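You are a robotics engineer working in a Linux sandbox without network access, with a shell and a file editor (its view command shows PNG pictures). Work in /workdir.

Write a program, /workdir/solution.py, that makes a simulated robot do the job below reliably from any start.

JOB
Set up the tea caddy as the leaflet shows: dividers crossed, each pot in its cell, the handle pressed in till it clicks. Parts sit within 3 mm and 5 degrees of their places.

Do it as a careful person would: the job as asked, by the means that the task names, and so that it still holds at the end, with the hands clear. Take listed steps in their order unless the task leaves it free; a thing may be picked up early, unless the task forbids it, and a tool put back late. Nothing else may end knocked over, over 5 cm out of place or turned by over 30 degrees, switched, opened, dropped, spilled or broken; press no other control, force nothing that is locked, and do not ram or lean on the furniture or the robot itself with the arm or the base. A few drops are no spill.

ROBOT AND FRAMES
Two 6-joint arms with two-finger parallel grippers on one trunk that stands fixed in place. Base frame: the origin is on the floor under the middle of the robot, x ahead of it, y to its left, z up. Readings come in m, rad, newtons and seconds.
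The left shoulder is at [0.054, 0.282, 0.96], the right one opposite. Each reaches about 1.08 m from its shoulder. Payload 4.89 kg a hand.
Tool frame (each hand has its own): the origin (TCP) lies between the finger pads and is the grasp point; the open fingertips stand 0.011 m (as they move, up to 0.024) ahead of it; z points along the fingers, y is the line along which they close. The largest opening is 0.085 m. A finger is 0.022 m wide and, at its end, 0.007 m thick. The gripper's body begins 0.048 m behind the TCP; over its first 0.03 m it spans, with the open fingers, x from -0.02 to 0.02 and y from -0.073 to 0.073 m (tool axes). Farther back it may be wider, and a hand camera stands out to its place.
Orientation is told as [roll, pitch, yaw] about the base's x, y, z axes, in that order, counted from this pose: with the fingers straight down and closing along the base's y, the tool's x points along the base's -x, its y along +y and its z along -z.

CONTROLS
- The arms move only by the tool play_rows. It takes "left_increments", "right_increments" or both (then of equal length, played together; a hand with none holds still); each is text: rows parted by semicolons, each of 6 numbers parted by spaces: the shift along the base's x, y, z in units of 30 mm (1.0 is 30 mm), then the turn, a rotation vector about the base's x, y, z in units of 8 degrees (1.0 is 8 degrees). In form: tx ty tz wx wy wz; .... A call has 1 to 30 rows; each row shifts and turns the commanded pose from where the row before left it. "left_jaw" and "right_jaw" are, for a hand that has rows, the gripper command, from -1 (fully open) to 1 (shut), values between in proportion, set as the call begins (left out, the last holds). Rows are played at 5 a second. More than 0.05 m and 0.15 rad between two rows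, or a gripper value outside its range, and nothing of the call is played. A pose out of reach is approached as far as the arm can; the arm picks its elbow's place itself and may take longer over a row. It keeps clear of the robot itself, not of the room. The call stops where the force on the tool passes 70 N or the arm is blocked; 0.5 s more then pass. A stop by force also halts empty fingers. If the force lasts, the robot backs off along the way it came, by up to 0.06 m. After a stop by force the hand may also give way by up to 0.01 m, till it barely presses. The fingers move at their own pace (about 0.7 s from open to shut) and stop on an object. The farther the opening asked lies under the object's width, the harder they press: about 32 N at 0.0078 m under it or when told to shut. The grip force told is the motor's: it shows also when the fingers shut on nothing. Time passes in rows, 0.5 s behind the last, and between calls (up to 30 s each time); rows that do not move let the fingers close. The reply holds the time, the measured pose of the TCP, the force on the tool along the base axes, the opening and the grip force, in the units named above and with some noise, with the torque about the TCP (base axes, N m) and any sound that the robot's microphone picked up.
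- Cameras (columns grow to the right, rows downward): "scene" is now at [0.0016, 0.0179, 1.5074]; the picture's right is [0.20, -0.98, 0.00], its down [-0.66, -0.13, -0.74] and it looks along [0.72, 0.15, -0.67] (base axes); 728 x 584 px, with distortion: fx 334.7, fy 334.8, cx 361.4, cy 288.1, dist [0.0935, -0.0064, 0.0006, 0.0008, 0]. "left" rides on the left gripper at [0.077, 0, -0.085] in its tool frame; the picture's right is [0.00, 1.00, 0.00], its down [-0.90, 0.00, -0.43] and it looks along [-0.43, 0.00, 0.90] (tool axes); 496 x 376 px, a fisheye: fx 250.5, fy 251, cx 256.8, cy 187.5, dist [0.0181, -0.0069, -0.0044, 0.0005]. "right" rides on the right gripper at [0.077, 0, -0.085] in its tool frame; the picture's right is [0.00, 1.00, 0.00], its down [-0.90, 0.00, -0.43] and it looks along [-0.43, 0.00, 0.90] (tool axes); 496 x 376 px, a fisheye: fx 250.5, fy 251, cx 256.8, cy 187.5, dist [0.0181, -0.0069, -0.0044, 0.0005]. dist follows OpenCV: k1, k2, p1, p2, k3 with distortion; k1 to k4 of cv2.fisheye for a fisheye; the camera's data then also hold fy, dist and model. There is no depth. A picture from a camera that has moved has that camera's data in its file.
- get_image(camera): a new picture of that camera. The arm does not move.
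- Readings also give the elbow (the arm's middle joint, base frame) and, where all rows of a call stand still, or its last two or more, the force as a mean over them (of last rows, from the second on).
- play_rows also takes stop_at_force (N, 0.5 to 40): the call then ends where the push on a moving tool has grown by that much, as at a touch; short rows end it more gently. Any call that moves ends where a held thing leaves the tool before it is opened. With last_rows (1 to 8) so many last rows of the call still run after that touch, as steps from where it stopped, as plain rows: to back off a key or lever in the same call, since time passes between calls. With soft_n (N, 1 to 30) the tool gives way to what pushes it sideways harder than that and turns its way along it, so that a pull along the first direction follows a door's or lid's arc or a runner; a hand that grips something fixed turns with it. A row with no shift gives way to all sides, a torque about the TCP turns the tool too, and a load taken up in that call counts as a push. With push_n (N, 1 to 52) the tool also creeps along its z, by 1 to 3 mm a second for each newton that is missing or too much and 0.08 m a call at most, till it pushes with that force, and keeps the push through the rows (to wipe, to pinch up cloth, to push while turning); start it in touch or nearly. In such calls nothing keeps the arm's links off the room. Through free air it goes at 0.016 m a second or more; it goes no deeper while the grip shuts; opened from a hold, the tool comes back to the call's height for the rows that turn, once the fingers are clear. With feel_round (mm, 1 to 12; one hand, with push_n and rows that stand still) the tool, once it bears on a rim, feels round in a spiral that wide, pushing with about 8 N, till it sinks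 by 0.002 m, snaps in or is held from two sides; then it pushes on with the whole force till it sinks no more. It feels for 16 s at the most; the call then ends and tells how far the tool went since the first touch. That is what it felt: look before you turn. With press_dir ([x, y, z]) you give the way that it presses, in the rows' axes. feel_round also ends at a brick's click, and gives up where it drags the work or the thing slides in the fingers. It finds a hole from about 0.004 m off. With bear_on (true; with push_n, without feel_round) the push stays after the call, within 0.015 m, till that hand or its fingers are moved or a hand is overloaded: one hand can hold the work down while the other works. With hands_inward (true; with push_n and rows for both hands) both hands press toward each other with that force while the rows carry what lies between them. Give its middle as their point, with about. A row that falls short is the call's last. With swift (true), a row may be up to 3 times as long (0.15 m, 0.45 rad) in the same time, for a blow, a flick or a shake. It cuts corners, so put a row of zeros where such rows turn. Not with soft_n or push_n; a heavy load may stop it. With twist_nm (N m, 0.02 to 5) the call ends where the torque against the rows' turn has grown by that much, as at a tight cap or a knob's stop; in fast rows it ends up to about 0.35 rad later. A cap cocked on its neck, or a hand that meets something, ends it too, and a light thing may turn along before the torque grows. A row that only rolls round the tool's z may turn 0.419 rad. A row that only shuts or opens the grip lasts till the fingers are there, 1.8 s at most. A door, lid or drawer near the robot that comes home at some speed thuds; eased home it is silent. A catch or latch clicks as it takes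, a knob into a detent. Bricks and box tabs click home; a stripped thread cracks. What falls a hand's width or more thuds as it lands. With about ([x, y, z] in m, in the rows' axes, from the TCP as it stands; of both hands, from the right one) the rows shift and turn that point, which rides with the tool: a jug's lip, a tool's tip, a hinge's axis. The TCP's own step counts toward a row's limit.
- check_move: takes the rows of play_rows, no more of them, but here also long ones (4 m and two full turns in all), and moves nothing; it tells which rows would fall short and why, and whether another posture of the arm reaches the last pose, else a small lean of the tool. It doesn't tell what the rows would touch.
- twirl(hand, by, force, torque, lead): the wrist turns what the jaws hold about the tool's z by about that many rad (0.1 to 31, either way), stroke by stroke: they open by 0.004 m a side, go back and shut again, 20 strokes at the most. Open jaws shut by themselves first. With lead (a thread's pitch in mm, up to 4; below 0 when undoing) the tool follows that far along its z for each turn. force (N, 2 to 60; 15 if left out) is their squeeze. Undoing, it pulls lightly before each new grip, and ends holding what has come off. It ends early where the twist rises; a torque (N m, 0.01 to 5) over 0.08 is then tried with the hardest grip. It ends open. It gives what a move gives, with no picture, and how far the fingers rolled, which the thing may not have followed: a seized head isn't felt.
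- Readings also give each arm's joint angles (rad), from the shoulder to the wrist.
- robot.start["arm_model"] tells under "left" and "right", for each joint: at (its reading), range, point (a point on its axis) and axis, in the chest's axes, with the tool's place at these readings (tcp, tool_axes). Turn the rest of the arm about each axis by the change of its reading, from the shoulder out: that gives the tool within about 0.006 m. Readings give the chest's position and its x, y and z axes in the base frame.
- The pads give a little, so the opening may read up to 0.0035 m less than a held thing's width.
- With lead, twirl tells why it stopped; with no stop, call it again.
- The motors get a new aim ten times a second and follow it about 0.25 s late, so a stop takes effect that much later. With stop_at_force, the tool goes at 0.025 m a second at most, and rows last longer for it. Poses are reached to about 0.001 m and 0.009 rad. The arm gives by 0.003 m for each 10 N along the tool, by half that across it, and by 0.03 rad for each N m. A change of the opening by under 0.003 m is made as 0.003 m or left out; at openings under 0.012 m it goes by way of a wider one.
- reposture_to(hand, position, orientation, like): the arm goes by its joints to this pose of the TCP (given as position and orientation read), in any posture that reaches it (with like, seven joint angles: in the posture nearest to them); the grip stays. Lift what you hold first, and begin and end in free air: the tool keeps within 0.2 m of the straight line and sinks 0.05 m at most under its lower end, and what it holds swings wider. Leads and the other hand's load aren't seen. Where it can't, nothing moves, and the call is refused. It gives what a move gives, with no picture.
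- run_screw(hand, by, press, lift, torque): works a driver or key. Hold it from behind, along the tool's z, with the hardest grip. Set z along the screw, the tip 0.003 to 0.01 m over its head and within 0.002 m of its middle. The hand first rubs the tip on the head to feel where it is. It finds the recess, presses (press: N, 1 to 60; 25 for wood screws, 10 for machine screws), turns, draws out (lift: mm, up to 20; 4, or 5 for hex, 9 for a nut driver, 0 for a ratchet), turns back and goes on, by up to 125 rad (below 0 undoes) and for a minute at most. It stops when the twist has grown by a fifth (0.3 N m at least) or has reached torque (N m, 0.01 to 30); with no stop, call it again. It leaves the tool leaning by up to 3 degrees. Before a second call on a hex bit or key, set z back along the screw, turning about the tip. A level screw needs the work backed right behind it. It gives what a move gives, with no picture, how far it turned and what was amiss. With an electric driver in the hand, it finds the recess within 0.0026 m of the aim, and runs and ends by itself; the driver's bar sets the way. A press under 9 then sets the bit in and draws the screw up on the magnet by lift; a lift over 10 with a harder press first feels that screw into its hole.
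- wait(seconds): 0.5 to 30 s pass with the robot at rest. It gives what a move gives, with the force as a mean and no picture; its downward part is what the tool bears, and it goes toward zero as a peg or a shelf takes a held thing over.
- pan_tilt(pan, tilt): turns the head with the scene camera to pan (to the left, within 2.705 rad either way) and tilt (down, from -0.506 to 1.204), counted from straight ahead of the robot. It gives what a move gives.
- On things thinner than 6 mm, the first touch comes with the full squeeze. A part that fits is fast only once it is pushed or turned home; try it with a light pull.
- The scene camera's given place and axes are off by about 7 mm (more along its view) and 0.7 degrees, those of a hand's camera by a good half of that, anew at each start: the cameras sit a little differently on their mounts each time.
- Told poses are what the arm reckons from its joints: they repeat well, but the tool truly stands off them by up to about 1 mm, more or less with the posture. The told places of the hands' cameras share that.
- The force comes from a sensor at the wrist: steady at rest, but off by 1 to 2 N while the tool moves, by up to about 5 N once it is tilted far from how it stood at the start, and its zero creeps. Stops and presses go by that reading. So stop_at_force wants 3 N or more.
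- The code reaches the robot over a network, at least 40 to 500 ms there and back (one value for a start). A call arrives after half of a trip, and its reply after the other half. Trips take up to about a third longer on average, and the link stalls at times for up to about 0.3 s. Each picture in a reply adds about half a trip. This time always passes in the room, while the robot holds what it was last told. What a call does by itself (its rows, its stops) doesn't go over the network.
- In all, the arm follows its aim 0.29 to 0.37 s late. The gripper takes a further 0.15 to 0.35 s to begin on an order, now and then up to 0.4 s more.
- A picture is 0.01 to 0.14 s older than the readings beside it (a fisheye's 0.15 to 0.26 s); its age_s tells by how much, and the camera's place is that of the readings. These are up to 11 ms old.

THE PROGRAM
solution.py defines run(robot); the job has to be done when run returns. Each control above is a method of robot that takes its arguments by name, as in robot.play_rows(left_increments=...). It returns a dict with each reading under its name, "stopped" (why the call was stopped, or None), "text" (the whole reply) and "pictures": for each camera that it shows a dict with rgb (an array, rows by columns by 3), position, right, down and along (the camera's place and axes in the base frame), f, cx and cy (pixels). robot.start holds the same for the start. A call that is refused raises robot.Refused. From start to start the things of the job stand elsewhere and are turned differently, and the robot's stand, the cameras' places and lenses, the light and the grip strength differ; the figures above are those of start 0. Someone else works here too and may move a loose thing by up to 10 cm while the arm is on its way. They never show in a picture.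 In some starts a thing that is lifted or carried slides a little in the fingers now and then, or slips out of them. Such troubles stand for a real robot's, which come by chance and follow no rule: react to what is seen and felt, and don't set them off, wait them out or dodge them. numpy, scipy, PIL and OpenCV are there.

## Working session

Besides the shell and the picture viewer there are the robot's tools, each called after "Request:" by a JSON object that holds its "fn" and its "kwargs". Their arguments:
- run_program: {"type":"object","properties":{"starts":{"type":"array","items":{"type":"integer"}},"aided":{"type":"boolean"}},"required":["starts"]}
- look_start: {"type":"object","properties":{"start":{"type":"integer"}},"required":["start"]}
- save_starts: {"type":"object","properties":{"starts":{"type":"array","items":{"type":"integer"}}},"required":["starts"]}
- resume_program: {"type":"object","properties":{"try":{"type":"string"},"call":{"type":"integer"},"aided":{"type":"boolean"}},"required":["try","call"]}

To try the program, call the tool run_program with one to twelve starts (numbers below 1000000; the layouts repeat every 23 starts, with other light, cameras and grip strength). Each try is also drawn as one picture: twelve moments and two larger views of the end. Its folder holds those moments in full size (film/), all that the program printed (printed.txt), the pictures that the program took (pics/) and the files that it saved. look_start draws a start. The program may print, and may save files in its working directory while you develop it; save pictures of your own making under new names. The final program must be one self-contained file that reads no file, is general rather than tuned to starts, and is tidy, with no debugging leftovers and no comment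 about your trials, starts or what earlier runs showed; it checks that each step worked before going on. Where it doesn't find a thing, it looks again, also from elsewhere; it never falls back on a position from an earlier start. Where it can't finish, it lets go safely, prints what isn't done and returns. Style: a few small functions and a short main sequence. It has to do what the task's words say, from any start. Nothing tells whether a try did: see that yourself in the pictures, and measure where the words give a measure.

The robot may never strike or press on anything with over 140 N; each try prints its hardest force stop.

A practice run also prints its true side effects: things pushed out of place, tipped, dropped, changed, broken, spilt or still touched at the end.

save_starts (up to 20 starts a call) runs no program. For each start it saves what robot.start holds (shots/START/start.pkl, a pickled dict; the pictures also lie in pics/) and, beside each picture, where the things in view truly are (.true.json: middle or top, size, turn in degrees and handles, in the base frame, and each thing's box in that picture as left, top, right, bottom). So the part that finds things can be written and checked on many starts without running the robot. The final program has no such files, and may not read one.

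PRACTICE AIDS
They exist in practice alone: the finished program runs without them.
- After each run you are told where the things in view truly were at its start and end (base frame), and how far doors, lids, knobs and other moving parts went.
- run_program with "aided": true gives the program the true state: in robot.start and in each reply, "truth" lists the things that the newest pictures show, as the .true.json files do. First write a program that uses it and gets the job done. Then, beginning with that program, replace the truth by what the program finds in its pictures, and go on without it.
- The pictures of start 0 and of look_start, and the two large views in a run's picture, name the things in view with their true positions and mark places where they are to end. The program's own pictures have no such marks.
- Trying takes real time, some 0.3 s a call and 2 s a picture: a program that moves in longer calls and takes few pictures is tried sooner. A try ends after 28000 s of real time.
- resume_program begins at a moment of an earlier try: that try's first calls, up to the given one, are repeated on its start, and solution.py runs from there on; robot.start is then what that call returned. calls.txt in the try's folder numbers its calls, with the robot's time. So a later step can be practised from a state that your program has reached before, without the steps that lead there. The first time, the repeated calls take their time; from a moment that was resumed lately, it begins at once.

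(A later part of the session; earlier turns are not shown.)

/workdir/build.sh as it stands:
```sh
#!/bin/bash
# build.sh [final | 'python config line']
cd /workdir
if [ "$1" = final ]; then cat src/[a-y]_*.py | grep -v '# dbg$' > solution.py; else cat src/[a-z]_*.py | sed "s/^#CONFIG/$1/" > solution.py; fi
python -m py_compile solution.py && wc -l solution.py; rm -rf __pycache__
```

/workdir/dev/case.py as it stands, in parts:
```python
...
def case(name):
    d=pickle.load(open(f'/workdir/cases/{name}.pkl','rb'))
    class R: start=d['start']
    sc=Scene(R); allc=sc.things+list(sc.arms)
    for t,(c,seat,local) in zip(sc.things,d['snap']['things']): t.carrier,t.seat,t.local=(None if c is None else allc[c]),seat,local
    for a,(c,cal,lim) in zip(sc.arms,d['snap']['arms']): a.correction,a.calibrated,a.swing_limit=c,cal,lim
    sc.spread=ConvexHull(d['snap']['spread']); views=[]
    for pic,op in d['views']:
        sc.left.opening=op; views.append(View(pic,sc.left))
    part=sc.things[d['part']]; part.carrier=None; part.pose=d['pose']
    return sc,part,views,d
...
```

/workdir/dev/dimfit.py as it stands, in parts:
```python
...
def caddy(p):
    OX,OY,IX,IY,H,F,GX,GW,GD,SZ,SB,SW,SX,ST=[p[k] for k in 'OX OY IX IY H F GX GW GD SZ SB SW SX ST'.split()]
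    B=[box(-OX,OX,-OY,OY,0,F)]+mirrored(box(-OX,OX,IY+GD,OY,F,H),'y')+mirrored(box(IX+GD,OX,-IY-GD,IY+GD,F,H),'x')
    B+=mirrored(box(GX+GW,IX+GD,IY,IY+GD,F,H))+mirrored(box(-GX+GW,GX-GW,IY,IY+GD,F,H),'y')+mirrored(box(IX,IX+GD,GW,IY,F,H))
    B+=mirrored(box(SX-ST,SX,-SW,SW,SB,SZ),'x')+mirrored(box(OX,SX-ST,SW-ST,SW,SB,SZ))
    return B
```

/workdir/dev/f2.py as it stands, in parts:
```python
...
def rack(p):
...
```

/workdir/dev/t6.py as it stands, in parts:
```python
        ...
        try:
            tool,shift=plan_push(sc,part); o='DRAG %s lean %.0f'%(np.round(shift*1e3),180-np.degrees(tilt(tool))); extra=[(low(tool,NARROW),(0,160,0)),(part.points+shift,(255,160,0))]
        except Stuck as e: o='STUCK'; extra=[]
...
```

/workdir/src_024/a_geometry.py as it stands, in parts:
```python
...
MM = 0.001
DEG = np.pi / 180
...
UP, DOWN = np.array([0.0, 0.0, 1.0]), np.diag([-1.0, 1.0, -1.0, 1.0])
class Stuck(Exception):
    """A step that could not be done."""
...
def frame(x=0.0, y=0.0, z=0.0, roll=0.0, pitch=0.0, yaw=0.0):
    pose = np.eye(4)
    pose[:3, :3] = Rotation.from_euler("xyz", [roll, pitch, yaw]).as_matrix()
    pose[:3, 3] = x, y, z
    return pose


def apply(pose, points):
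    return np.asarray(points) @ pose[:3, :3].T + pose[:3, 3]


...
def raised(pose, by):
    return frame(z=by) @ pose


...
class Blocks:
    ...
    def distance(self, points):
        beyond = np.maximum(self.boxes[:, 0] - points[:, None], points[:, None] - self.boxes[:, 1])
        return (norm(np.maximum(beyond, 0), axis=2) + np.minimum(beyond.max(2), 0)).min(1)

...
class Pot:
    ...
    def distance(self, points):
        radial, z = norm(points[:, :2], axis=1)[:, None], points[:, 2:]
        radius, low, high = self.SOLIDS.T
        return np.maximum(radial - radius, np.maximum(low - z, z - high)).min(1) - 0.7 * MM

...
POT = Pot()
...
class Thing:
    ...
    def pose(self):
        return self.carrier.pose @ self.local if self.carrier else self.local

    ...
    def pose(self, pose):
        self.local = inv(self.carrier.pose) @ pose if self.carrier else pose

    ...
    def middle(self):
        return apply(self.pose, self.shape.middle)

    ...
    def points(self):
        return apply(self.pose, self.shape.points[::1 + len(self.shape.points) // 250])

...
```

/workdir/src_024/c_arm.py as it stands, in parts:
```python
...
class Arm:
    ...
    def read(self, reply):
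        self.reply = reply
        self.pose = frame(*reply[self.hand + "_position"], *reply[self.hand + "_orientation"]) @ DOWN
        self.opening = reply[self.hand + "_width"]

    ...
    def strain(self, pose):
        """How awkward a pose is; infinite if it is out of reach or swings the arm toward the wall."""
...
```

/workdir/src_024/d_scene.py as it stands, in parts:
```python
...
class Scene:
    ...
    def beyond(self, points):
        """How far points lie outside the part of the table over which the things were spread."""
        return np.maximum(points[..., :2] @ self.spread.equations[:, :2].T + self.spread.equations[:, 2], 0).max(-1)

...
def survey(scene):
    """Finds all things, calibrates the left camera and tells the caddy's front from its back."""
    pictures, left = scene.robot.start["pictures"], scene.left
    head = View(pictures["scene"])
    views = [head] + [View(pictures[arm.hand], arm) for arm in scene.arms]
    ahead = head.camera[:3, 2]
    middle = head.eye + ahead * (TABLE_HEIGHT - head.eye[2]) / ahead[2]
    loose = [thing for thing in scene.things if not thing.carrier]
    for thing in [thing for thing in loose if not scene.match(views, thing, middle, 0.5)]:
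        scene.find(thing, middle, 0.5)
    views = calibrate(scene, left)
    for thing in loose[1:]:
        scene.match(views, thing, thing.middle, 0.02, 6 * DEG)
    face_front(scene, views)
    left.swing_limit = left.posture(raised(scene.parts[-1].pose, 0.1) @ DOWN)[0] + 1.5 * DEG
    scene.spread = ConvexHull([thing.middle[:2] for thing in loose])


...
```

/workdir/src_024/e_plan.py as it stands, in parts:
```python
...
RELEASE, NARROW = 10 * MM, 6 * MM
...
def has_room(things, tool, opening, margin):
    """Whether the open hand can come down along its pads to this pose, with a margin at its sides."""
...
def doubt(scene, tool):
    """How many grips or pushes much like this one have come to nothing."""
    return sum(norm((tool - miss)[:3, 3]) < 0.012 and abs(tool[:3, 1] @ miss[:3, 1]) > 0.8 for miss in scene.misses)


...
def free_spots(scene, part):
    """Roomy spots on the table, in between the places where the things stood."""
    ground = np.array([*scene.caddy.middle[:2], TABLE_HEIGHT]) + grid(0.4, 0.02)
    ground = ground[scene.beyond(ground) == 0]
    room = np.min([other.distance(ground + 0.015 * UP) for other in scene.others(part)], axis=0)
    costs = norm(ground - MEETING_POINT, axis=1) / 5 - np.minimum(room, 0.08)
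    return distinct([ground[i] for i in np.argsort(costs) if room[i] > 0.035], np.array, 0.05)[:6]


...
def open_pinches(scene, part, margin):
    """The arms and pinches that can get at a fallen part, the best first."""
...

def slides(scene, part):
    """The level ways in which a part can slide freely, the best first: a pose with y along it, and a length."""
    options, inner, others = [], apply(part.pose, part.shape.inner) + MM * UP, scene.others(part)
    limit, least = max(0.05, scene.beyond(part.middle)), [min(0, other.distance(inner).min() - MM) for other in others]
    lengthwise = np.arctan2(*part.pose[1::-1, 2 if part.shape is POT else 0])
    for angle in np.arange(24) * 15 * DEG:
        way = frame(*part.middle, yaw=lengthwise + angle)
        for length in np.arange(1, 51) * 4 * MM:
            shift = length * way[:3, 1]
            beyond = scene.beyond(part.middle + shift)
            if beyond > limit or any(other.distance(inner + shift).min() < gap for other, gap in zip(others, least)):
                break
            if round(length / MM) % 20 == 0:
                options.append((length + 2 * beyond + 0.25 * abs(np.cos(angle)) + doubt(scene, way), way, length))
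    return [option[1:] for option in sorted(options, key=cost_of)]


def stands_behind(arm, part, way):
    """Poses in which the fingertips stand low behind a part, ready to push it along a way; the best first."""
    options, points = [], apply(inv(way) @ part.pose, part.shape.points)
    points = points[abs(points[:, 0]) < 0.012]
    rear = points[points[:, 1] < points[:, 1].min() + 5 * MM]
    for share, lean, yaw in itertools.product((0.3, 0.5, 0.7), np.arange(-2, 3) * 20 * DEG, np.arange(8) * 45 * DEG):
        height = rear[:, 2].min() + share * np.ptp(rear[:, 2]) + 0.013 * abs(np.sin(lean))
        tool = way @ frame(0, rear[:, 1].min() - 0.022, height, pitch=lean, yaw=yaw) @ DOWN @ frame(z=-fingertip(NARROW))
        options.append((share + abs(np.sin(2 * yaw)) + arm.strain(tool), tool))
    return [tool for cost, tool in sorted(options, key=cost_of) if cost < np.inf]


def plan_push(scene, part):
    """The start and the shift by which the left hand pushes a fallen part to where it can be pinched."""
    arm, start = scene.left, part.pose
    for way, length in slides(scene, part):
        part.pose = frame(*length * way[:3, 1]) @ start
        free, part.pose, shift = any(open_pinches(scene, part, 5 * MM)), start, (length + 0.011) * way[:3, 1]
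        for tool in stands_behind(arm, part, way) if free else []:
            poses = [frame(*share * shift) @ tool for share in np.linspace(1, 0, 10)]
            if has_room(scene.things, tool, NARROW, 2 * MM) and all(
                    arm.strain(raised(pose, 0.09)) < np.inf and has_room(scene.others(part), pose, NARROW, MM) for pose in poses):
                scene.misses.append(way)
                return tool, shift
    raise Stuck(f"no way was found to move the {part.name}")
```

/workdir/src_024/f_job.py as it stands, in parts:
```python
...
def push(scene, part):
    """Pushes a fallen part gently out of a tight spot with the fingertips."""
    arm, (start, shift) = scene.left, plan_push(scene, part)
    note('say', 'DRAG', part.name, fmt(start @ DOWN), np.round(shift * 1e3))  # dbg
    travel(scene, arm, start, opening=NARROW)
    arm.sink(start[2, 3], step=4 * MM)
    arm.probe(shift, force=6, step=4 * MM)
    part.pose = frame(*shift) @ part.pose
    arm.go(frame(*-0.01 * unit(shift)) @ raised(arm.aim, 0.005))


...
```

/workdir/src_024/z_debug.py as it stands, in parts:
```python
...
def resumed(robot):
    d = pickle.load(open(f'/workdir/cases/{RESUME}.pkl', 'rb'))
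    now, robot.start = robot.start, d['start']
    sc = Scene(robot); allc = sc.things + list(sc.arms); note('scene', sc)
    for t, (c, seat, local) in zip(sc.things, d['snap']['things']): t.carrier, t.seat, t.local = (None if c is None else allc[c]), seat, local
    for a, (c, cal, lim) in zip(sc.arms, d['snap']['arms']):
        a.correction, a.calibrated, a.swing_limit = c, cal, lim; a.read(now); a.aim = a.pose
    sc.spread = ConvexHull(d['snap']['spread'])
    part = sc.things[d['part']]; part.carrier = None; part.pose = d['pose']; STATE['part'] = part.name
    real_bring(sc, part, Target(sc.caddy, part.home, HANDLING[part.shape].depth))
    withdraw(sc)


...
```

View /workdir/view/a.png

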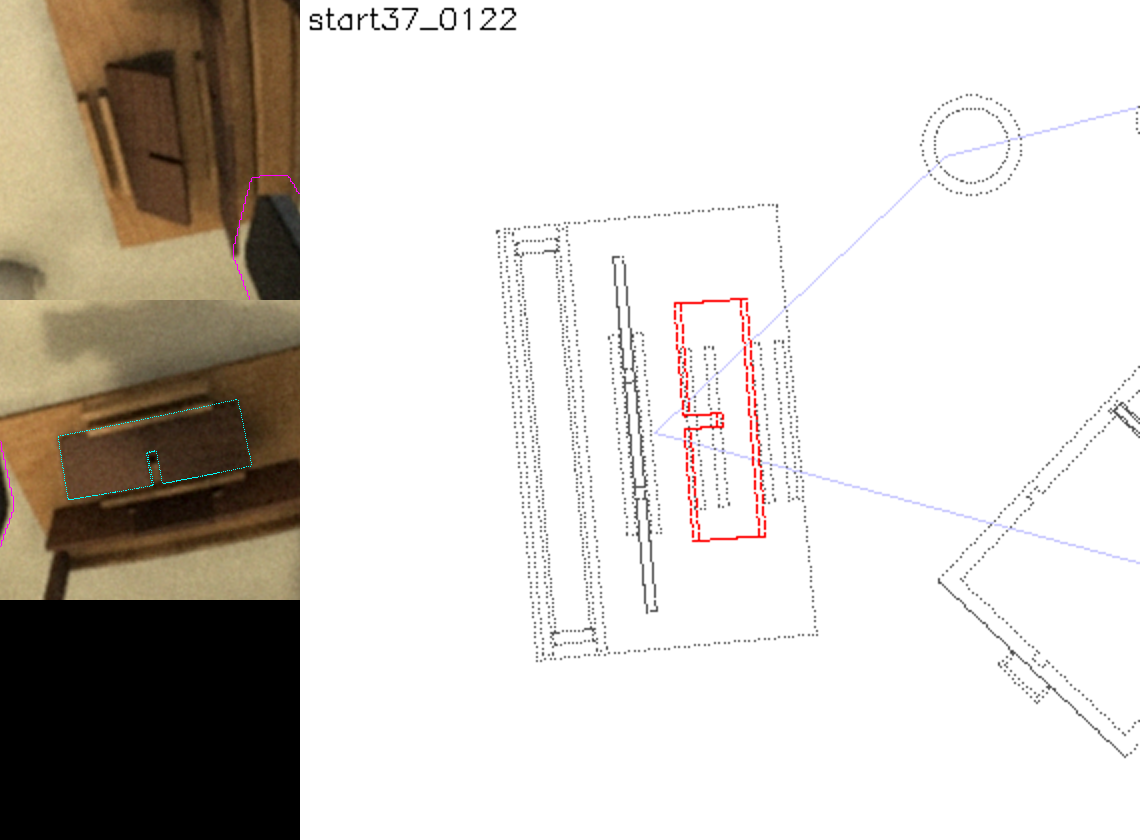

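```bash
cd /workdir; python - <<'EOF'
p='src/e_plan.py'; s=open(p).read()
old=s[s.index('def slides'):s.index('def stands_behind')]
s=s.replace(old,'''def slides(scene, part):
    """The level ways in which a part can slide freely, the best first: a pose with y along it, and a length."""
    options, inner, others = [], apply(part.pose, part.shape.inner) + MM * UP, scene.others(part)
    limit, least = max(0.02, scene.beyond(part.middle)), [min(0, other.distance(inner).min() - MM) for other in others]
    lengthwise = np.arctan2(*part.pose[1::-1, 2 if part.shape is POT else 0])
    for angle in np.arange(24) * 15 * DEG:
        way = frame(*part.middle, yaw=lengthwise + angle)
        for length in np.arange(1, 51) * 4 * MM:
            shift = length * way[:3, 1]
            beyond = scene.beyond(part.middle + shift)
            if beyond > limit or any(other.distance(inner + shift).min() < gap for other, gap in zip(others, least)):
                break
            if round(length / MM) % 20 == 0:
                cost = length + 2 * max(0, beyond + 0.025) + 0.25 * abs(np.cos(angle)) + doubt(scene, way)
                options.append((cost, way, length))
    return sorted(options, key=cost_of)


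def helpful_slides(scene, part):
    """First the slides that end where the part can be pinched, then those that end in most room."""
    start, rest = part.pose, []
    for cost, way, length in slides(scene, part):
        part.pose = frame(*length * way[:3, 1]) @ start
        room = min(0.06, *(other.distance(part.middle[None])[0] for other in scene.others(part)))
        free, part.pose = any(open_pinches(scene, part, 5 * MM)), start
        if free:
            yield way, length
        else:
            rest.append((cost - 10 * room, way, length))
    yield from (option[1:] for option in sorted(rest, key=cost_of))


''')
old=s[s.index('def plan_push'):]
s=s.replace(old,'''def plan_push(scene, part):
    """The start and the shift by which the left hand pushes a fallen part out of a tight spot."""
    arm = scene.left
    for way, length in helpful_slides(scene, part):
        shift = (length + 0.011) * way[:3, 1]
        for tool in stands_behind(arm, part, way):
            poses = [frame(*share * shift) @ tool for share in np.linspace(1, 0, 10)]
            if has_room(scene.things, tool, NARROW, 2 * MM) and all(
                    arm.strain(raised(pose, 0.09)) < np.inf and has_room(scene.others(part), pose, NARROW, MM) for pose in poses):
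                scene.misses.append(way)
                return tool, shift
    raise Stuck(f"no way was found to move the {part.name}")
''')
s=s.replace("ground = ground[scene.beyond(ground) == 0]","ground = ground[scene.beyond(ground) < -0.025]")
open(p,'w').write(s)
p='src/d_scene.py'; s=open(p).read()
s=s.replace("return np.maximum(points[..., :2] @ self.spread.equations[:, :2].T + self.spread.equations[:, 2], 0).max(-1)","return (points[..., :2] @ self.spread.equations[:, :2].T + self.spread.equations[:, 2]).max(-1)")
s=s.replace("ConvexHull([thing.middle[:2] for thing in loose])","ConvexHull(np.vstack([thing.points[:, :2] for thing in loose]))")
open(p,'w').write(s)
p='dev/case.py'; s=open(p).read()
s=s.replace("sc.spread=ConvexHull(d['snap']['spread']); views=[]","""pts=d['snap']['spread']; views=[]
    if len(pts)<20:
        ring=np.c_[np.cos(np.arange(12)*30*DEG),np.sin(np.arange(12)*30*DEG)]*0.025
        pts=np.vstack([sc.caddy.points[:,:2],sc.rack.points[:,:2]]+[p+ring for p in pts[2:]])
    sc.spread=ConvexHull(pts)""")
open(p,'w').write(s)
p='src/z_debug.py'; s=open(p).read()
s=s.replace("    sc.spread = ConvexHull(d['snap']['spread'])\n","""    pts = d['snap']['spread']
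    if len(pts) < 20:
        pts = np.vstack([sc.caddy.points[:, :2], sc.rack.points[:, :2]] + [p + np.c_[np.cos(np.arange(12) * 30 * DEG), np.sin(np.arange(12) * 30 * DEG)] * 0.025 for p in pts[2:]])
    sc.spread = ConvexHull(pts)
""")
open(p,'w').write(s)
EOF
cd dev; python t6.py 024_start37_0122 022_start9_0115 023_start28_0028 023_start28_0045
```

```text
024_start37_0122 second short divider tilt 52 z 22 plaus 1.00 DRAG [-91.  -7.   0.] lean 0 2.7s
022_start9_0115 sugar pot tilt 86 z 25 plaus 1.00 DRAG [ 28. -12.   0.] lean 40 13.7s
023_start28_0028 first short divider tilt 88 z 2 plaus 1.00 DRAG [50. -9.  0.] lean 40 4.1s
023_start28_0045 first short divider tilt 88 z 2 plaus 1.00 DRAG [-29. -11.   0.] lean 0 2.4s
```

View /workdir/view/cases.png

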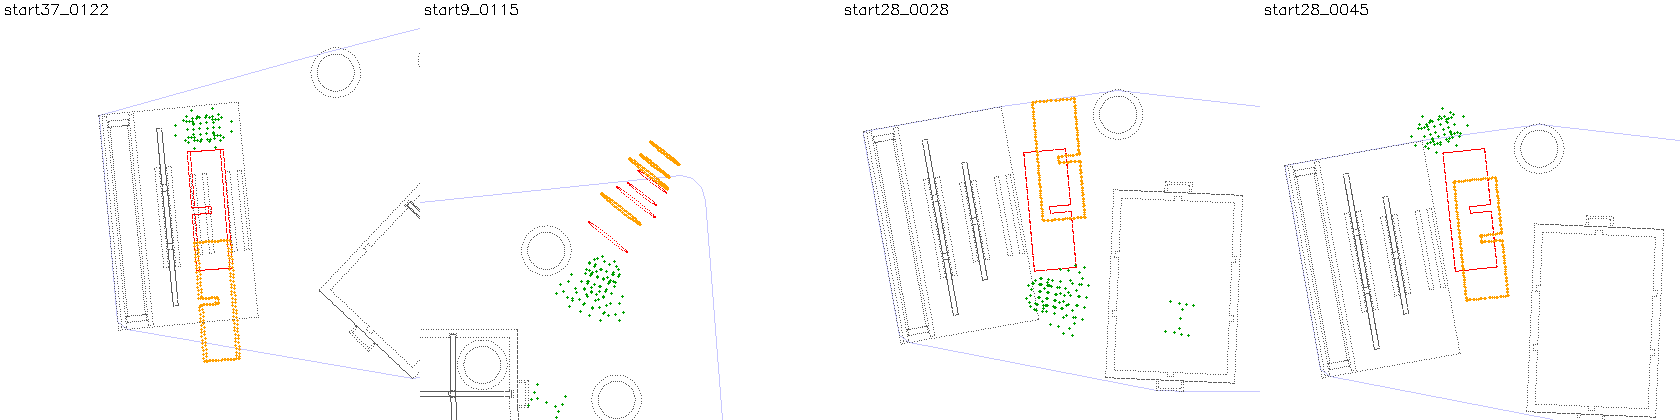

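```bash
cd /workdir; python - <<'EOF'
p='src/e_plan.py'; s=open(p).read()
old=s[s.index('def helpful_slides'):s.index('def stands_behind')]
s=s.replace(old,'''def helpful_slides(scene, part):
    """First the slides that end where the part can be pinched, then those that gain most room."""
    def room(point):
        return min(0.05, *(other.distance(point[None])[0] for other in scene.others(part)))

    start, rest = part.pose, []
    for cost, way, length in slides(scene, part):
        gain = room(part.middle + length * way[:3, 1]) - room(part.middle)
        part.pose = frame(*length * way[:3, 1]) @ start
        free, part.pose = any(open_pinches(scene, part, 5 * MM)), start
        if free:
            yield way, length
        elif gain > 2 * MM:
            rest.append((cost - 10 * gain, way, length))
    yield from (option[1:] for option in sorted(rest, key=cost_of))


''')
old=s[s.index('def plan_push'):]
s=s.replace(old,'''def plan_push(scene, part):
    """The arm, its start and its shift that push a fallen part out of a tight spot."""
    for way, length in helpful_slides(scene, part):
        shift = (length + 0.011) * way[:3, 1]
        for arm, tool in ((arm, tool) for arm in scene.arms for tool in stands_behind(arm, part, way)):
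            poses = [frame(*share * shift) @ tool for share in np.linspace(1, 0, 10)]
            if has_room(scene.things, tool, NARROW, 2 * MM) and all(
                    arm.strain(raised(pose, 0.09)) < np.inf and has_room(scene.others(part), pose, NARROW, MM) for pose in poses):
                scene.misses.append(way)
                return arm, tool, shift
    raise Stuck(f"no way was found to move the {part.name}")
''')
open(p,'w').write(s)
p='src/f_job.py'; s=open(p).read()
s=s.replace("    arm, (start, shift) = scene.left, plan_push(scene, part)","    arm, start, shift = plan_push(scene, part)")
open(p,'w').write(s)
p='dev/t6.py'; s=open(p).read()
s=s.replace("tool,shift=plan_push(sc,part); o='DRAG %s lean %.0f'%(np.round","arm,tool,shift=plan_push(sc,part); o=arm.hand+' DRAG %s lean %.0f'%(np.round")
open(p,'w').write(s)
EOF
cd dev; python t6.py 024_start37_0122 022_start9_0115 023_start28_0028 023_start28_0045; sed -n 108,124p ../runs/024_start37/calls.txt | tr '\n' ';'
```

```text
024_start37_0122 second short divider tilt 52 z 22 plaus 1.00 left DRAG [-91.  -7.   0.] lean 0 2.9s
022_start9_0115 sugar pot tilt 86 z 25 plaus 1.00 STUCK 14.0s
023_start28_0028 first short divider tilt 88 z 2 plaus 1.00 left DRAG [50. -9.  0.] lean 40 3.9s
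023_start28_0045 first short divider tilt 88 z 2 plaus 1.00 left DRAG [-29. -11.   0.] lean 0 2.3s
108 302.2 s play_rows;109 304.3 s play_rows;110 306.4 s play_rows;111 308.4 s play_rows;112 310.8 s play_rows;113 312.7 s play_rows;114 314.1 s play_rows;115 318.7 s play_rows;116 318.9 s get_image;117 323.0 s play_rows;118 323.2 s get_image;119 327.4 s play_rows;120 327.5 s get_image;121 331.4 s play_rows;122 331.5 s get_image;123 346.0 s play_rows;124 347.4 s play_rows;
```

```bash
cd /workdir; ./build.sh "RESUME = '024_start37_0122'"
```

```text
1816 solution.py
```

Request:
{"fn": "resume_program", "kwargs": {"try": "024_start37", "call": 121}}

```text
start 37: the program ran to its end; ended at 549 s after 81 calls; force stops 0; side effects: none; picture: runs/025_start37/film.png
truly, at the start (base frame, m): tea caddy middle [0.724, 0.129, 0.766], turned 137.0 degrees; short divider middle [0.776, 0.357, 0.769], turned 5.0 degrees; short divider middle [0.779, 0.322, 0.769], turned 5.0 degrees; long divider middle [0.772, 0.392, 0.769], turned 5.0 degrees; tea pot middle [0.801, -0.097, 0.777], turned -31.0 degrees; sugar pot middle [0.917, 0.224, 0.777], turned 100.0 degrees; cardamom pot middle [0.651, -0.078, 0.777], turned 43.0 degrees; ginger pot middle [0.998, -0.134, 0.777], turned -14.0 degrees; coffee pot middle [0.93, 0.116, 0.777], turned 77.0 degrees; milk powder pot middle [0.906, 0.009, 0.777], turned -120.0 degrees; caddy handle middle [0.768, 0.432, 0.804], turned 5.0 degrees; divider rack middle [0.773, 0.381, 0.75], turned -85.0 degrees; chai carton middle [0.655, -0.205, 0.751], turned -86.0 degrees; cocoa carton middle [0.733, -0.201, 0.75], turned -95.0 degrees; toffee carton middle [0.811, -0.205, 0.75], turned -87.0 degrees; green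 mailer left inner wall middle [0.732, -0.299, 0.741], turned to -0.0 degrees (shut 90.0, open 0.0)
truly, at the end (base frame, m): tea caddy middle [0.724, 0.129, 0.766], turned 137.0 degrees; short divider middle [0.702, 0.149, 0.771], turned 47.0 degrees; short divider middle [0.745, 0.108, 0.771], turned -134.0 degrees; long divider middle [0.772, 0.392, 0.769], turned 5.0 degrees; tea pot middle [0.801, -0.097, 0.777], turned -31.0 degrees; sugar pot middle [0.917, 0.224, 0.777], turned 100.0 degrees; cardamom pot middle [0.651, -0.078, 0.777], turned 43.0 degrees; ginger pot middle [0.998, -0.134, 0.777], turned -14.0 degrees; coffee pot middle [0.93, 0.116, 0.777], turned 77.0 degrees; milk powder pot middle [0.906, 0.009, 0.777], turned -120.0 degrees; caddy handle middle [0.769, 0.431, 0.804], turned 5.0 degrees; green mailer left front ear middle [0.653, -0.373, 0.741], turned to -0.0 degrees (shut 90.0, open 0.0); chai carton middle [0.655, -0.205, 0.751], turned -86.0 degrees; green mailer front wall middle [0.652, -0.48, 0.741], turned to 0.0 degrees (shut 90.0, open 0.0)
truly, parts that move: green mailer left inner wall turns from 90 (shut) to 0 (open) degrees: -0 at the start, -0 to -0 on the way, -0 at the end; green mailer left front ear turns from 90 (shut) to 0 (open) degrees: -0 at the start, -0 to -0 on the way, -0 at the end; green mailer front wall turns from 90 (shut) to 0 (open) degrees: 0 at the start, 0 to 0 on the way, 0 at the end
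```

```bash
cd /workdir && ls && cp -r src src_026 && ./build.sh && wc -l src/*.py solution.py && head -30 solution.py
```

```text
build.sh
cases
dev
pics
runs
shots
solution.py
src
src_008
src_016
src_018
src_022
src_024
start0
view
1816 solution.py
   326 src/a_geometry.py
   384 src/b_vision.py
   104 src/c_arm.py
   199 src/d_scene.py
   334 src/e_plan.py
   257 src/f_job.py
   212 src/z_debug.py
  1816 solution.py
  3632 total
"""Sets up the tea caddy as its leaflet shows: dividers, pots, handle.

Every thing is a small solid model whose outline is fitted to the edges in the hand
cameras' pictures. Poses are 4 x 4 matrices; lengths are in m unless they carry MM.
"""
import collections
import contextlib
import functools
import itertools

import cv2
import numpy as np
from numpy.linalg import inv, norm
from scipy import ndimage
from scipy.spatial import ConvexHull
from scipy.spatial.transform import Rotation

MM = 0.001
DEG = np.pi / 180
TABLE_HEIGHT = 0.74
UP, DOWN = np.array([0.0, 0.0, 1.0]), np.diag([-1.0, 1.0, -1.0, 1.0])


class Stuck(Exception):
    """A step that could not be done."""


class Mishap(Exception):
    """A step that went wrong and can be tried again."""
```

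```bash
cd /workdir && cat build.sh && cat src/a_geometry.py src/c_arm.py
```

```text
#!/bin/bash
# build.sh [final | 'python config line']
cd /workdir
if [ "$1" = final ]; then cat src/[a-y]_*.py | grep -v '# dbg$' > solution.py; else cat src/[a-z]_*.py | sed "s/^#CONFIG/$1/" > solution.py; fi
python -m py_compile solution.py && wc -l solution.py; rm -rf __pycache__
"""Sets up the tea caddy as its leaflet shows: dividers, pots, handle.

Every thing is a small solid model whose outline is fitted to the edges in the hand
cameras' pictures. Poses are 4 x 4 matrices; lengths are in m unless they carry MM.
"""
import collections
import contextlib
import functools
import itertools

import cv2
import numpy as np
from numpy.linalg import inv, norm
from scipy import ndimage
from scipy.spatial import ConvexHull
from scipy.spatial.transform import Rotation

MM = 0.001
DEG = np.pi / 180
TABLE_HEIGHT = 0.74
UP, DOWN = np.array([0.0, 0.0, 1.0]), np.diag([-1.0, 1.0, -1.0, 1.0])


class Stuck(Exception):
    """A step that could not be done."""


class Mishap(Exception):
    """A step that went wrong and can be tried again."""


# ---------------------------------------------------------------- poses and shapes

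def frame(x=0.0, y=0.0, z=0.0, roll=0.0, pitch=0.0, yaw=0.0):
    pose = np.eye(4)
    pose[:3, :3] = Rotation.from_euler("xyz", [roll, pitch, yaw]).as_matrix()
    pose[:3, 3] = x, y, z
    return pose


def apply(pose, points):
    return np.asarray(points) @ pose[:3, :3].T + pose[:3, 3]


def shifted(pose, shift, turn):
    """A pose after a shift and a turn (a rotation vector), both in the base's axes."""
    result = frame(*pose[:3, 3] + shift)
    result[:3, :3] = Rotation.from_rotvec(turn).as_matrix() @ pose[:3, :3]
    return result


def raised(pose, by):
    return frame(z=by) @ pose


def heading(pose):
    return np.arctan2(pose[1, 0], pose[0, 0])


def on_table(pose):
    return frame(*pose[:2, 3], TABLE_HEIGHT, yaw=heading(pose))


def tilt(pose):
    return np.arccos(np.clip(pose[2, 2], -1, 1))


def turn_between(a, b):
    return Rotation.from_matrix(b[:3, :3] @ a[:3, :3].T).as_rotvec()


def wrap(angle):
    return (angle + np.pi) % (2 * np.pi) - np.pi


def unit(vectors):
    return vectors / (norm(vectors, axis=-1, keepdims=True) + 1e-12)


def cost_of(option):
    return option[0]


def grid(radius, step):
    """Level offsets that cover a square."""
    ticks = np.arange(-round(radius / step), round(radius / step) + 1) * step
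    return np.array([(x, y, 0.0) for x in ticks for y in ticks])


def box(x0, x1, y0, y1, z0, z1, mirror=""):
    """A box given in mm, with its mirror images in x and y if asked."""
    boxes = [np.array([[x0, y0, z0], [x1, y1, z1]]) * MM]
    for axis in mirror:
        flip = np.where(np.arange(3) == "xy".index(axis), -1, 1)
        boxes += [np.sort(b * flip, axis=0) for b in boxes]
    return boxes


class Blocks:
    """A shape made of boxes, alike after each of its `turns` about z. Its `core` shows its colour."""

    def __init__(self, boxes, core=None, turns=(0.0, np.pi), step=2.5 * MM):
        self.boxes, self.turns = np.array(boxes), turns
        self.middle = (self.boxes.min((0, 1)) + self.boxes.max((0, 1))) / 2
        low, high = np.swapaxes(core or boxes, 0, 1)
        self.core = np.vstack([low + share * (high - low) for share in (0.2, 0.4, 0.6, 0.8)])
        points, tangents = [], []
        for (start, end), axis in itertools.product(self.boxes, range(3)):
            along, a, b = np.roll(np.eye(3), -axis, axis=0)
            size = end - start
            count = max(1, int(size[axis] / step))
            line = start + np.outer((np.arange(count) + 0.5) / count, along * size)
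            edges = np.vstack([line + (i * a + j * b) * size for i in (0, 1) for j in (0, 1)])
            filled = sum(self.distance(edges + 0.2 * MM * (i * a + j * b)) < 0
                         for i in (-1, 1) for j in (-1, 1))
            points.append(edges[filled % 2 == 1])
            tangents.append(np.tile(along, (len(points[-1]), 1)))
        self.points, self.tangents = np.vstack(points), np.vstack(tangents)

    def inner(self):
        """Points 2 mm under the surface."""
        return Blocks(self.boxes + [[2 * MM], [-2 * MM]]).points[::3]

    def distance(self, points):
        beyond = np.maximum(self.boxes[:, 0] - points[:, None], points[:, None] - self.boxes[:, 1])
        return (norm(np.maximum(beyond, 0), axis=2) + np.minimum(beyond.max(2), 0)).min(1)

    def hides(self, eye, points):
        rays = (points - eye + 1e-9)[:, None]
        a, b = (self.boxes[:, 0] + 1e-5 - eye) / rays, (self.boxes[:, 1] - 1e-5 - eye) / rays
        enter, leave = np.minimum(a, b).max(2), np.maximum(a, b).min(2)
        return ((enter < leave) & (leave > 0) & (enter < 1 - MM / norm(rays, axis=2))).any(1)

    def outline(self, eye, stride=1):
        seen = ~self.hides(eye, self.points[::stride])
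        return self.points[::stride][seen], self.tangents[::stride][seen]


class Pot:
    """A round body with a narrower cap."""
    DRUMS = np.array([[24.8, 2, 47], [18.55, 57, 73.1]]) * MM
    SOLIDS = np.array([[24.3, 2, 46.6], [21.0, 46, 52], [18.15, 52, 72.7]]) * MM
    turns, middle = np.arange(24) * 15 * DEG, 37 * MM * UP

    def __init__(self):
        around = np.arange(60) * 6 * DEG
        ring = np.column_stack([np.cos(around), np.sin(around), np.zeros(60)])
        self.points = np.vstack([ring * r + [0, 0, z] for r, *ends in self.DRUMS for z in ends])
        self.tangents = np.tile(np.cross([0, 0, 1], ring), (4, 1))
        self.core = np.vstack([ring[::10] * r * MM + [0, 0, z * MM]
                               for r, z in ((6, 72), (14, 72), (14, 62), (21, 50))])
        self.inner = self.middle + 0.9 * (self.points - self.middle)

    def distance(self, points):
        radial, z = norm(points[:, :2], axis=1)[:, None], points[:, 2:]
        radius, low, high = self.SOLIDS.T
        return np.maximum(radial - radius, np.maximum(low - z, z - high)).min(1) - 0.7 * MM

    def hides(self, eye, points):
        rays = points - eye + 1e-9
        radius, low, high = self.SOLIDS.T
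        flat = (rays[:, :2] ** 2).sum(1)[:, None]
        nearest = -(rays[:, :2] @ eye[:2])[:, None] / flat
        half = np.sqrt(np.maximum(nearest ** 2 - (eye[:2] @ eye[:2] - radius ** 2) / flat, 0))
        a, b = (low - eye[2]) / rays[:, 2:], (high - eye[2]) / rays[:, 2:]
        enter = np.maximum(nearest - half, np.minimum(a, b))
        leave = np.minimum(nearest + half, np.maximum(a, b))
        return ((enter < leave) & (leave > 0) & (enter < 1)).any(1)

    def outline(self, eye, stride=1):
        points, tangents = [self.points], [self.tangents]
        for (radius, low, high), side in itertools.product(self.DRUMS, (-1, 1)):
            at = np.arctan2(eye[1], eye[0]) + side * np.arccos(min(1, radius / norm(eye[:2])))
            points.append([(radius * np.cos(at), radius * np.sin(at), z)
                           for z in np.arange(low + 2 * MM, high, 2.5 * MM)])
            tangents.append(np.tile([0.0, 0.0, 1.0], (len(points[-1]), 1)))
        points, tangents = np.vstack(points)[::stride], np.vstack(tangents)[::stride]
        seen = ~self.hides(eye, points)
        return points[seen], tangents[seen]


def fingertip(opening):
    """How far the fingertips stand ahead of the TCP at this opening."""
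    return np.sqrt(0.0575 ** 2 - (opening / 2 - 0.0057) ** 2) - 0.0332


@functools.lru_cache(maxsize=None)
def gripper(opening_mm, margin=0.0):
    """Fingers, linkages, palm and camera in the tool frame, grown sideways by a margin."""
    half, tip = opening_mm / 2, fingertip(opening_mm * MM) / MM
    swing = 0.8 * (1 - opening_mm / 85)
    knuckle = (30.6 + 31.7 * np.cos(swing - 0.12), -83.1 + 31.7 * np.sin(swing - 0.12))
    boxes = (box(-11, 11, half, half + 7, tip - 38, tip, "y")
             + box(-8, 8, half + 7, half + 13, tip - 45, tip - 6, "y")
             + box(-10, 10, half + 7, half + 25, tip - 56, tip - 38, "y")
             + box(-18, 18, -32, 32, -80, -49) + box(-36, 36, -38, 38, -290, -78)
             + box(-54, -30, -20, 20, -100, -60) + box(68, 102, -15, 15, -115, -84))
    for depth, start, end in ((14, (half + 25.5, tip - 51), knuckle),
                              (19.5, (half + 7.5, tip - 44.5), (13.2, -77))):
        for y, z in np.linspace(start, end, 6):
            boxes += box(-depth, depth, y - 6, y + 6, z - 6, z + 6, "y")
    return Blocks(np.array(boxes) + np.outer([-1, 1], [margin, margin, 0]), step=10 * MM)


# ---------------------------------------------------------------- the kit and the leaflet
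# Each shape has x along its length and z up from its foot.

CADDY = Blocks(box(-94, 94, -64.5, 64.5, 0, 10.3) + box(-94, 94, 60.5, 64.5, 10.3, 52, "y")
               + box(90, 94, -60.5, 60.5, 10.3, 52, "x") + box(32.8, 90, 56.5, 60.5, 10.3, 52, "xy")
               + box(-26.2, 26.2, 56.5, 60.5, 10.3, 52, "y") + box(86, 90, 3.3, 56.5, 10.3, 52, "xy")
               + box(102, 104.2, -13.5, 13.5, 14, 46, "x") + box(94, 102, 11.2, 13.5, 14, 46, "xy"))
RIM = box(0, 90, 59, 62, 49, 51, "xy") + box(88.5, 91.5, -60, 60, 49, 51, "x")
SHORT = Blocks(box(-59.5, 59.5, -2.5, 2.5, 0, 21) + box(3.3, 59.5, -2.5, 2.5, 21, 42, "x"), step=1.2 * MM)
LONG = Blocks(box(-89, 89, -2.5, 2.5, 21, 42) + box(-26.2, 26.2, -2.5, 2.5, 0, 21)
              + box(32.8, 89, -2.5, 2.5, 0, 21, "x"), step=1.2 * MM)
HANDLE = Blocks(box(95, 101, -10, 10, 0, 112, "x") + box(-95, 95, -8.85, 8.85, 98.7, 109.6), step=2 * MM)
RACK = Blocks(box(-108, 108, -70, 70, 0, 8)
              + [b + [0, y * MM, 0] for y, length, gap in ((-59, 40, 3.7), (-24, 40, 3.7), (11, 50, 3.7), (51, 106, 11.2))
                 for b in box(-length, length, gap, gap + 4.5, 8, 19.5, "y")], turns=(0.0,))
POT = Pot()

# How a standing shape is gripped from above: its width there, the opening to take it, the
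# fingertips' height on it, how deep it goes into the caddy, and the places to grip along it.
Handling = collections.namedtuple("Handling", "width opening tips depth places")
HANDLING = {shape: Handling(*np.array(sizes) * MM, np.array(places) * MM) for shape, sizes, places in (
    (SHORT, (5, 18, 18, 42), (0, 20, -20)),
    (LONG, (5, 18, 18, 42), (0, 55, -55)),
    (HANDLE, (18, 36, 88, 28.5), (0, 30, -30)),
    (POT, (37.4, 58, 58, 42), (0,)))}

# How a fallen shape can be pinched, the surest way first: the axis along which the fingers close,
# the width there, the places in x (either side) and z, and how far the fingertips go past them (mm).
PINCHES = {
    SHORT: (("y", 5, (20, 48), (10, 32), (12, 4)), ("z", 42, (16, 44), (21,), (1.5, -0.5))),
    LONG: (("y", 5, (0, 50, 77), (10, 32), (12, 4)), ("z", 42, (0, 48, 72), (21,), (1.5, -0.5))),
    HANDLE: (("y", 18, (0, 45, 75), (104,), (14, 4)), ("z", 16, (0, 40, 70), (104,), (8, 3)),
             ("x", 6, (98,), (20, 55, 80), (8, 3))),
    POT: (("y", 49.4, (0,), (14, 32), (14, 5)), ("y", 37.4, (0,), (66,), (12, 5)), ("z", 73.6, (0,), (37,), (8, -8))),
}

# Colours against the table's: log of red / green, of blue / green and of brightness; then their spreads.
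COLOURS = {
    "oak": ((0.16, -0.42, -0.5), (0.1, 0.2, 0.7)),
    "beech": ((0.3, -0.35, -0.7), (0.12, 0.2, 0.7)),
    "walnut": ((0.28, -0.2, -1.5), (0.17, 0.22, 0.7)),
    "red": ((0.95, -0.05, -0.85), (0.35, 0.25, 0.7)),
    "white": ((-0.04, 0.1, -0.05), (0.08, 0.12, 0.5)),
    "green": ((-0.7, -0.45, -0.8), (0.25, 0.2, 0.7)),
    "yellow": ((0.17, -1.25, -0.4), (0.12, 0.5, 0.7)),
    "black": ((-0.04, 0.12, -1.45), (0.12, 0.17, 0.55)),
    "blue": ((-0.52, 0.62, -0.65), (0.25, 0.25, 0.7)),
}


class Thing:
    """A shape with its pose. It moves with its `carrier`: the rack, the caddy, an arm or none.

    `home` is its place in the caddy, `slot` its place in the rack, and `seat` the place that it
    is meant to have on its carrier. While it isn't found, it counts as far below the floor.
    """

    def __init__(self, name, shape, colour, home=None, slot=None):
        self.name, self.shape, self.colour, self.home, self.slot = name, shape, colour, home, slot
        self.carrier, self.seat, self.local = None, None, frame(z=-9)

    @property
    def pose(self):
        return self.carrier.pose @ self.local if self.carrier else self.local

    @pose.setter
    def pose(self, pose):
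        self.local = inv(self.carrier.pose) @ pose if self.carrier else pose

    @property
    def middle(self):
        return apply(self.pose, self.shape.middle)

    @property
    def stands(self):
        """Whether it stands upright on the table."""
        return tilt(self.pose) < 3 * DEG and abs(self.pose[2, 3] - TABLE_HEIGHT) < 5 * MM

    def ride(self, carrier):
        pose, self.carrier = self.pose, carrier
        self.pose = pose

    @property
    def points(self):
        return apply(self.pose, self.shape.points[::1 + len(self.shape.points) // 250])

    def hides(self, eye, points):
        into = inv(self.pose)
        return self.shape.hides(apply(into, eye), apply(into, points))

    def distance(self, points):
        return self.shape.distance(apply(inv(self.pose), points))

    def gap(self, other):
        return min(self.distance(other.points).min(), other.distance(self.points).min())

    def misfit(self, pose):
        """How far the thing reaches out of the room that it would take up at this pose."""
        return self.shape.distance(apply(inv(pose), self.points)).max()


def leaflet():
    """The parts in the leaflet's order. The caddy's lettered front faces its -y."""
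    def home(x, y, z=10, yaw=0.0):
        return frame(x * MM, y * MM, z * MM, yaw=yaw)

    def slot(y):
        return frame(0, y * MM, 8 * MM)

    return [
        Thing("first short divider", SHORT, "walnut", home(-29.5, 0, yaw=90 * DEG), slot(-59)),
        Thing("second short divider", SHORT, "walnut", home(29.5, 0, yaw=90 * DEG), slot(-24)),
        Thing("long divider", LONG, "walnut", home(0, 0), slot(11)),
        Thing("cardamom pot", POT, "green", home(59, 29.5)),
        Thing("sugar pot", POT, "white", home(0, 29.5)),
        Thing("tea pot", POT, "red", home(-59, 29.5)),
        Thing("milk powder pot", POT, "blue", home(59, -29.5)),
        Thing("coffee pot", POT, "black", home(0, -29.5)),
        Thing("ginger pot", POT, "yellow", home(-59, -29.5)),
        Thing("handle", HANDLE, "walnut", home(0, 0, 17.5), slot(51)),
    ]


# ---------------------------------------------------------------- the arms

class Arm:
    """An arm with its gripper and camera. `aim` is the pose that it was last told to take."""

    def __init__(self, robot, hand):
        self.robot, self.hand, self.side = robot, hand, 1 if hand == "left" else -1
        self.base = np.array([0.06, 0.42 * self.side, 0.96])
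        self.read(robot.start)
        self.aim = self.pose
        self.mount = inv(self.pose) @ View(robot.start["pictures"][hand]).told
        self.correction, self.calibrated, self.held_width = np.eye(4), False, np.inf
        self.swing_limit = self.posture(self.pose)[0] if hand == "left" else np.inf
        swing = self.posture(self.pose)[0] - (hand == "right") * 25 * DEG
        self.rest = frame(*self.base[:2], self.pose[2, 3], yaw=swing) @ frame(0.35, -0.1333 * self.side) @ DOWN

    def read(self, reply):
        self.reply = reply
        self.pose = frame(*reply[self.hand + "_position"], *reply[self.hand + "_orientation"]) @ DOWN
        self.opening = reply[self.hand + "_width"]

    def posture(self, pose):
        """The swing of the arm's plane, the arm's stretch, the tool's lean and the tool's yaw."""
        along = pose[:3, 2]
        wrist = pose[:3, 3] - 0.2422 * along - self.base
        swing = np.arctan2(wrist[1], wrist[0]) + self.side * np.arcsin(min(1, 0.1333 / norm(wrist[:2])))
        normal = np.array([-np.sin(swing), np.cos(swing), 0])
        stretch = norm(wrist - 0.0997 * unit(np.cross(along, normal)) + 0.1333 * self.side * normal)
        lean = unit(np.cross([0, 0, -1], along)) * np.arccos(np.clip(-along[2], -1, 1))
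        yaw = heading(Rotation.from_rotvec(-lean).as_matrix() @ (pose @ DOWN)[:3, :3])
        return swing, stretch, lean, swing + wrap(yaw - swing)

    def strain(self, pose):
        """How awkward a pose is; infinite if it is out of reach or swings the arm toward the wall."""
        if tilt(pose) < 128 * DEG:
            return np.inf
        swing, stretch, lean, yaw = self.posture(pose)
        if stretch > 0.805 or abs(yaw - swing) > 140 * DEG or swing > self.swing_limit:
            return np.inf
        return norm(lean) + 0.15 * (yaw - swing) ** 2 + 12 * max(0, stretch - 0.77)

    def line(self, start, end, step=0.04):
        """The poses of the rows from one pose to another. The wrist never winds past its back."""
        first, last = (np.r_[pose[:3, 3], np.hstack(self.posture(pose)[2:])] for pose in (start, end))
        count = max(norm((last - first)[:3]) / step, (norm((last - first)[3:6]) + abs(last - first)[6]) / 0.13)
        return [shifted(frame(yaw=state[6]) @ DOWN, state[:3], state[3:6])
                for state in np.linspace(first, last, int(count) + 2)[1:]]

    def go(self, *goals, opening=None, step=0.04, still=2, **options):
        """Moves through these poses, then stands still for some rows. False if it was stopped."""
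        poses = [self.aim]
        for goal in goals:
            poses += self.line(poses[-1], goal, step)
        poses += [poses[-1]] * still
        if opening is not None:
            options[self.hand + "_jaw"] = float(np.clip(1 - 2 * opening / 0.085, -1, 1))
        while len(poses) > 1:
            batch, poses = poses[:31], poses[30:]
            rows = (np.r_[(b - a)[:3, 3] / 0.03, turn_between(a, b) / (8 * DEG)] for a, b in itertools.pairwise(batch))
            text = ";".join(" ".join(f"{value:.5f}" for value in row) for row in rows)
            self.read(self.robot.play_rows(**{self.hand + "_increments": text}, **options))
            note('go', self, batch[-1], options)  # dbg
            if self.reply["stopped"] or "out of reach" in self.reply["text"]:
                self.aim = self.pose
                return False
            self.aim = batch[-1]
        share = 1.0 if "push_n" in options else 0.65 if still > 1 else 0.0
        self.aim = shifted(self.aim, share * (self.pose - self.aim)[:3, 3], share * turn_between(self.aim, self.pose))
        return True

    def settle(self, goal, tries):
        """Takes a pose closely. The arm skips tiny moves, so it comes by way of a larger one."""
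        for _ in range(tries):
            if not self.go(raised(goal, 6 * MM) @ frame(yaw=0.03), goal, step=0.025):
                raise Mishap(f"the {self.hand} hand was stopped")
            if norm((self.pose - goal)[:2, 3]) < 0.45 * MM and norm(turn_between(goal, self.pose) * [1, 1, 2]) < 0.006:
                return

    def probe(self, *shifts, force=4, step=2 * MM):
        """Shifts the hand slowly, by one shift after another, until it touches something."""
        goals = [frame(*shift) @ self.aim for shift in np.cumsum(shifts, axis=0)]
        self.go(*goals, step=step, still=1, stop_at_force=force)

    def sink(self, height, **manner):
        self.probe((height - self.pose[2, 3]) * UP, **manner)

    @property
    def holds_on(self):
        return abs(self.opening - self.held_width) < 3 * MM

    def look(self):
        return View(self.robot.get_image(camera=self.hand)["pictures"][self.hand], self)

    def vantage(self, point, distance, twist=0.0, aside=0.0, lean=0.0):
        """A pose in reach that points the hand at `point`, leaning no more than it must."""
        outward = np.arctan2(*(point - self.base)[1::-1])
        for lean, inward in itertools.product(np.arange(lean, 50 * DEG, 5 * DEG), (0, 0.04, 0.08, 0.12)):
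            pose = frame(*point, pitch=-lean, yaw=outward) @ frame(yaw=twist) @ DOWN @ frame(aside, 0, -distance)
            pose[1, 3] -= inward * self.side
            if self.strain(raised(pose, 0.02)) < np.inf:
                return pose
        return None
```

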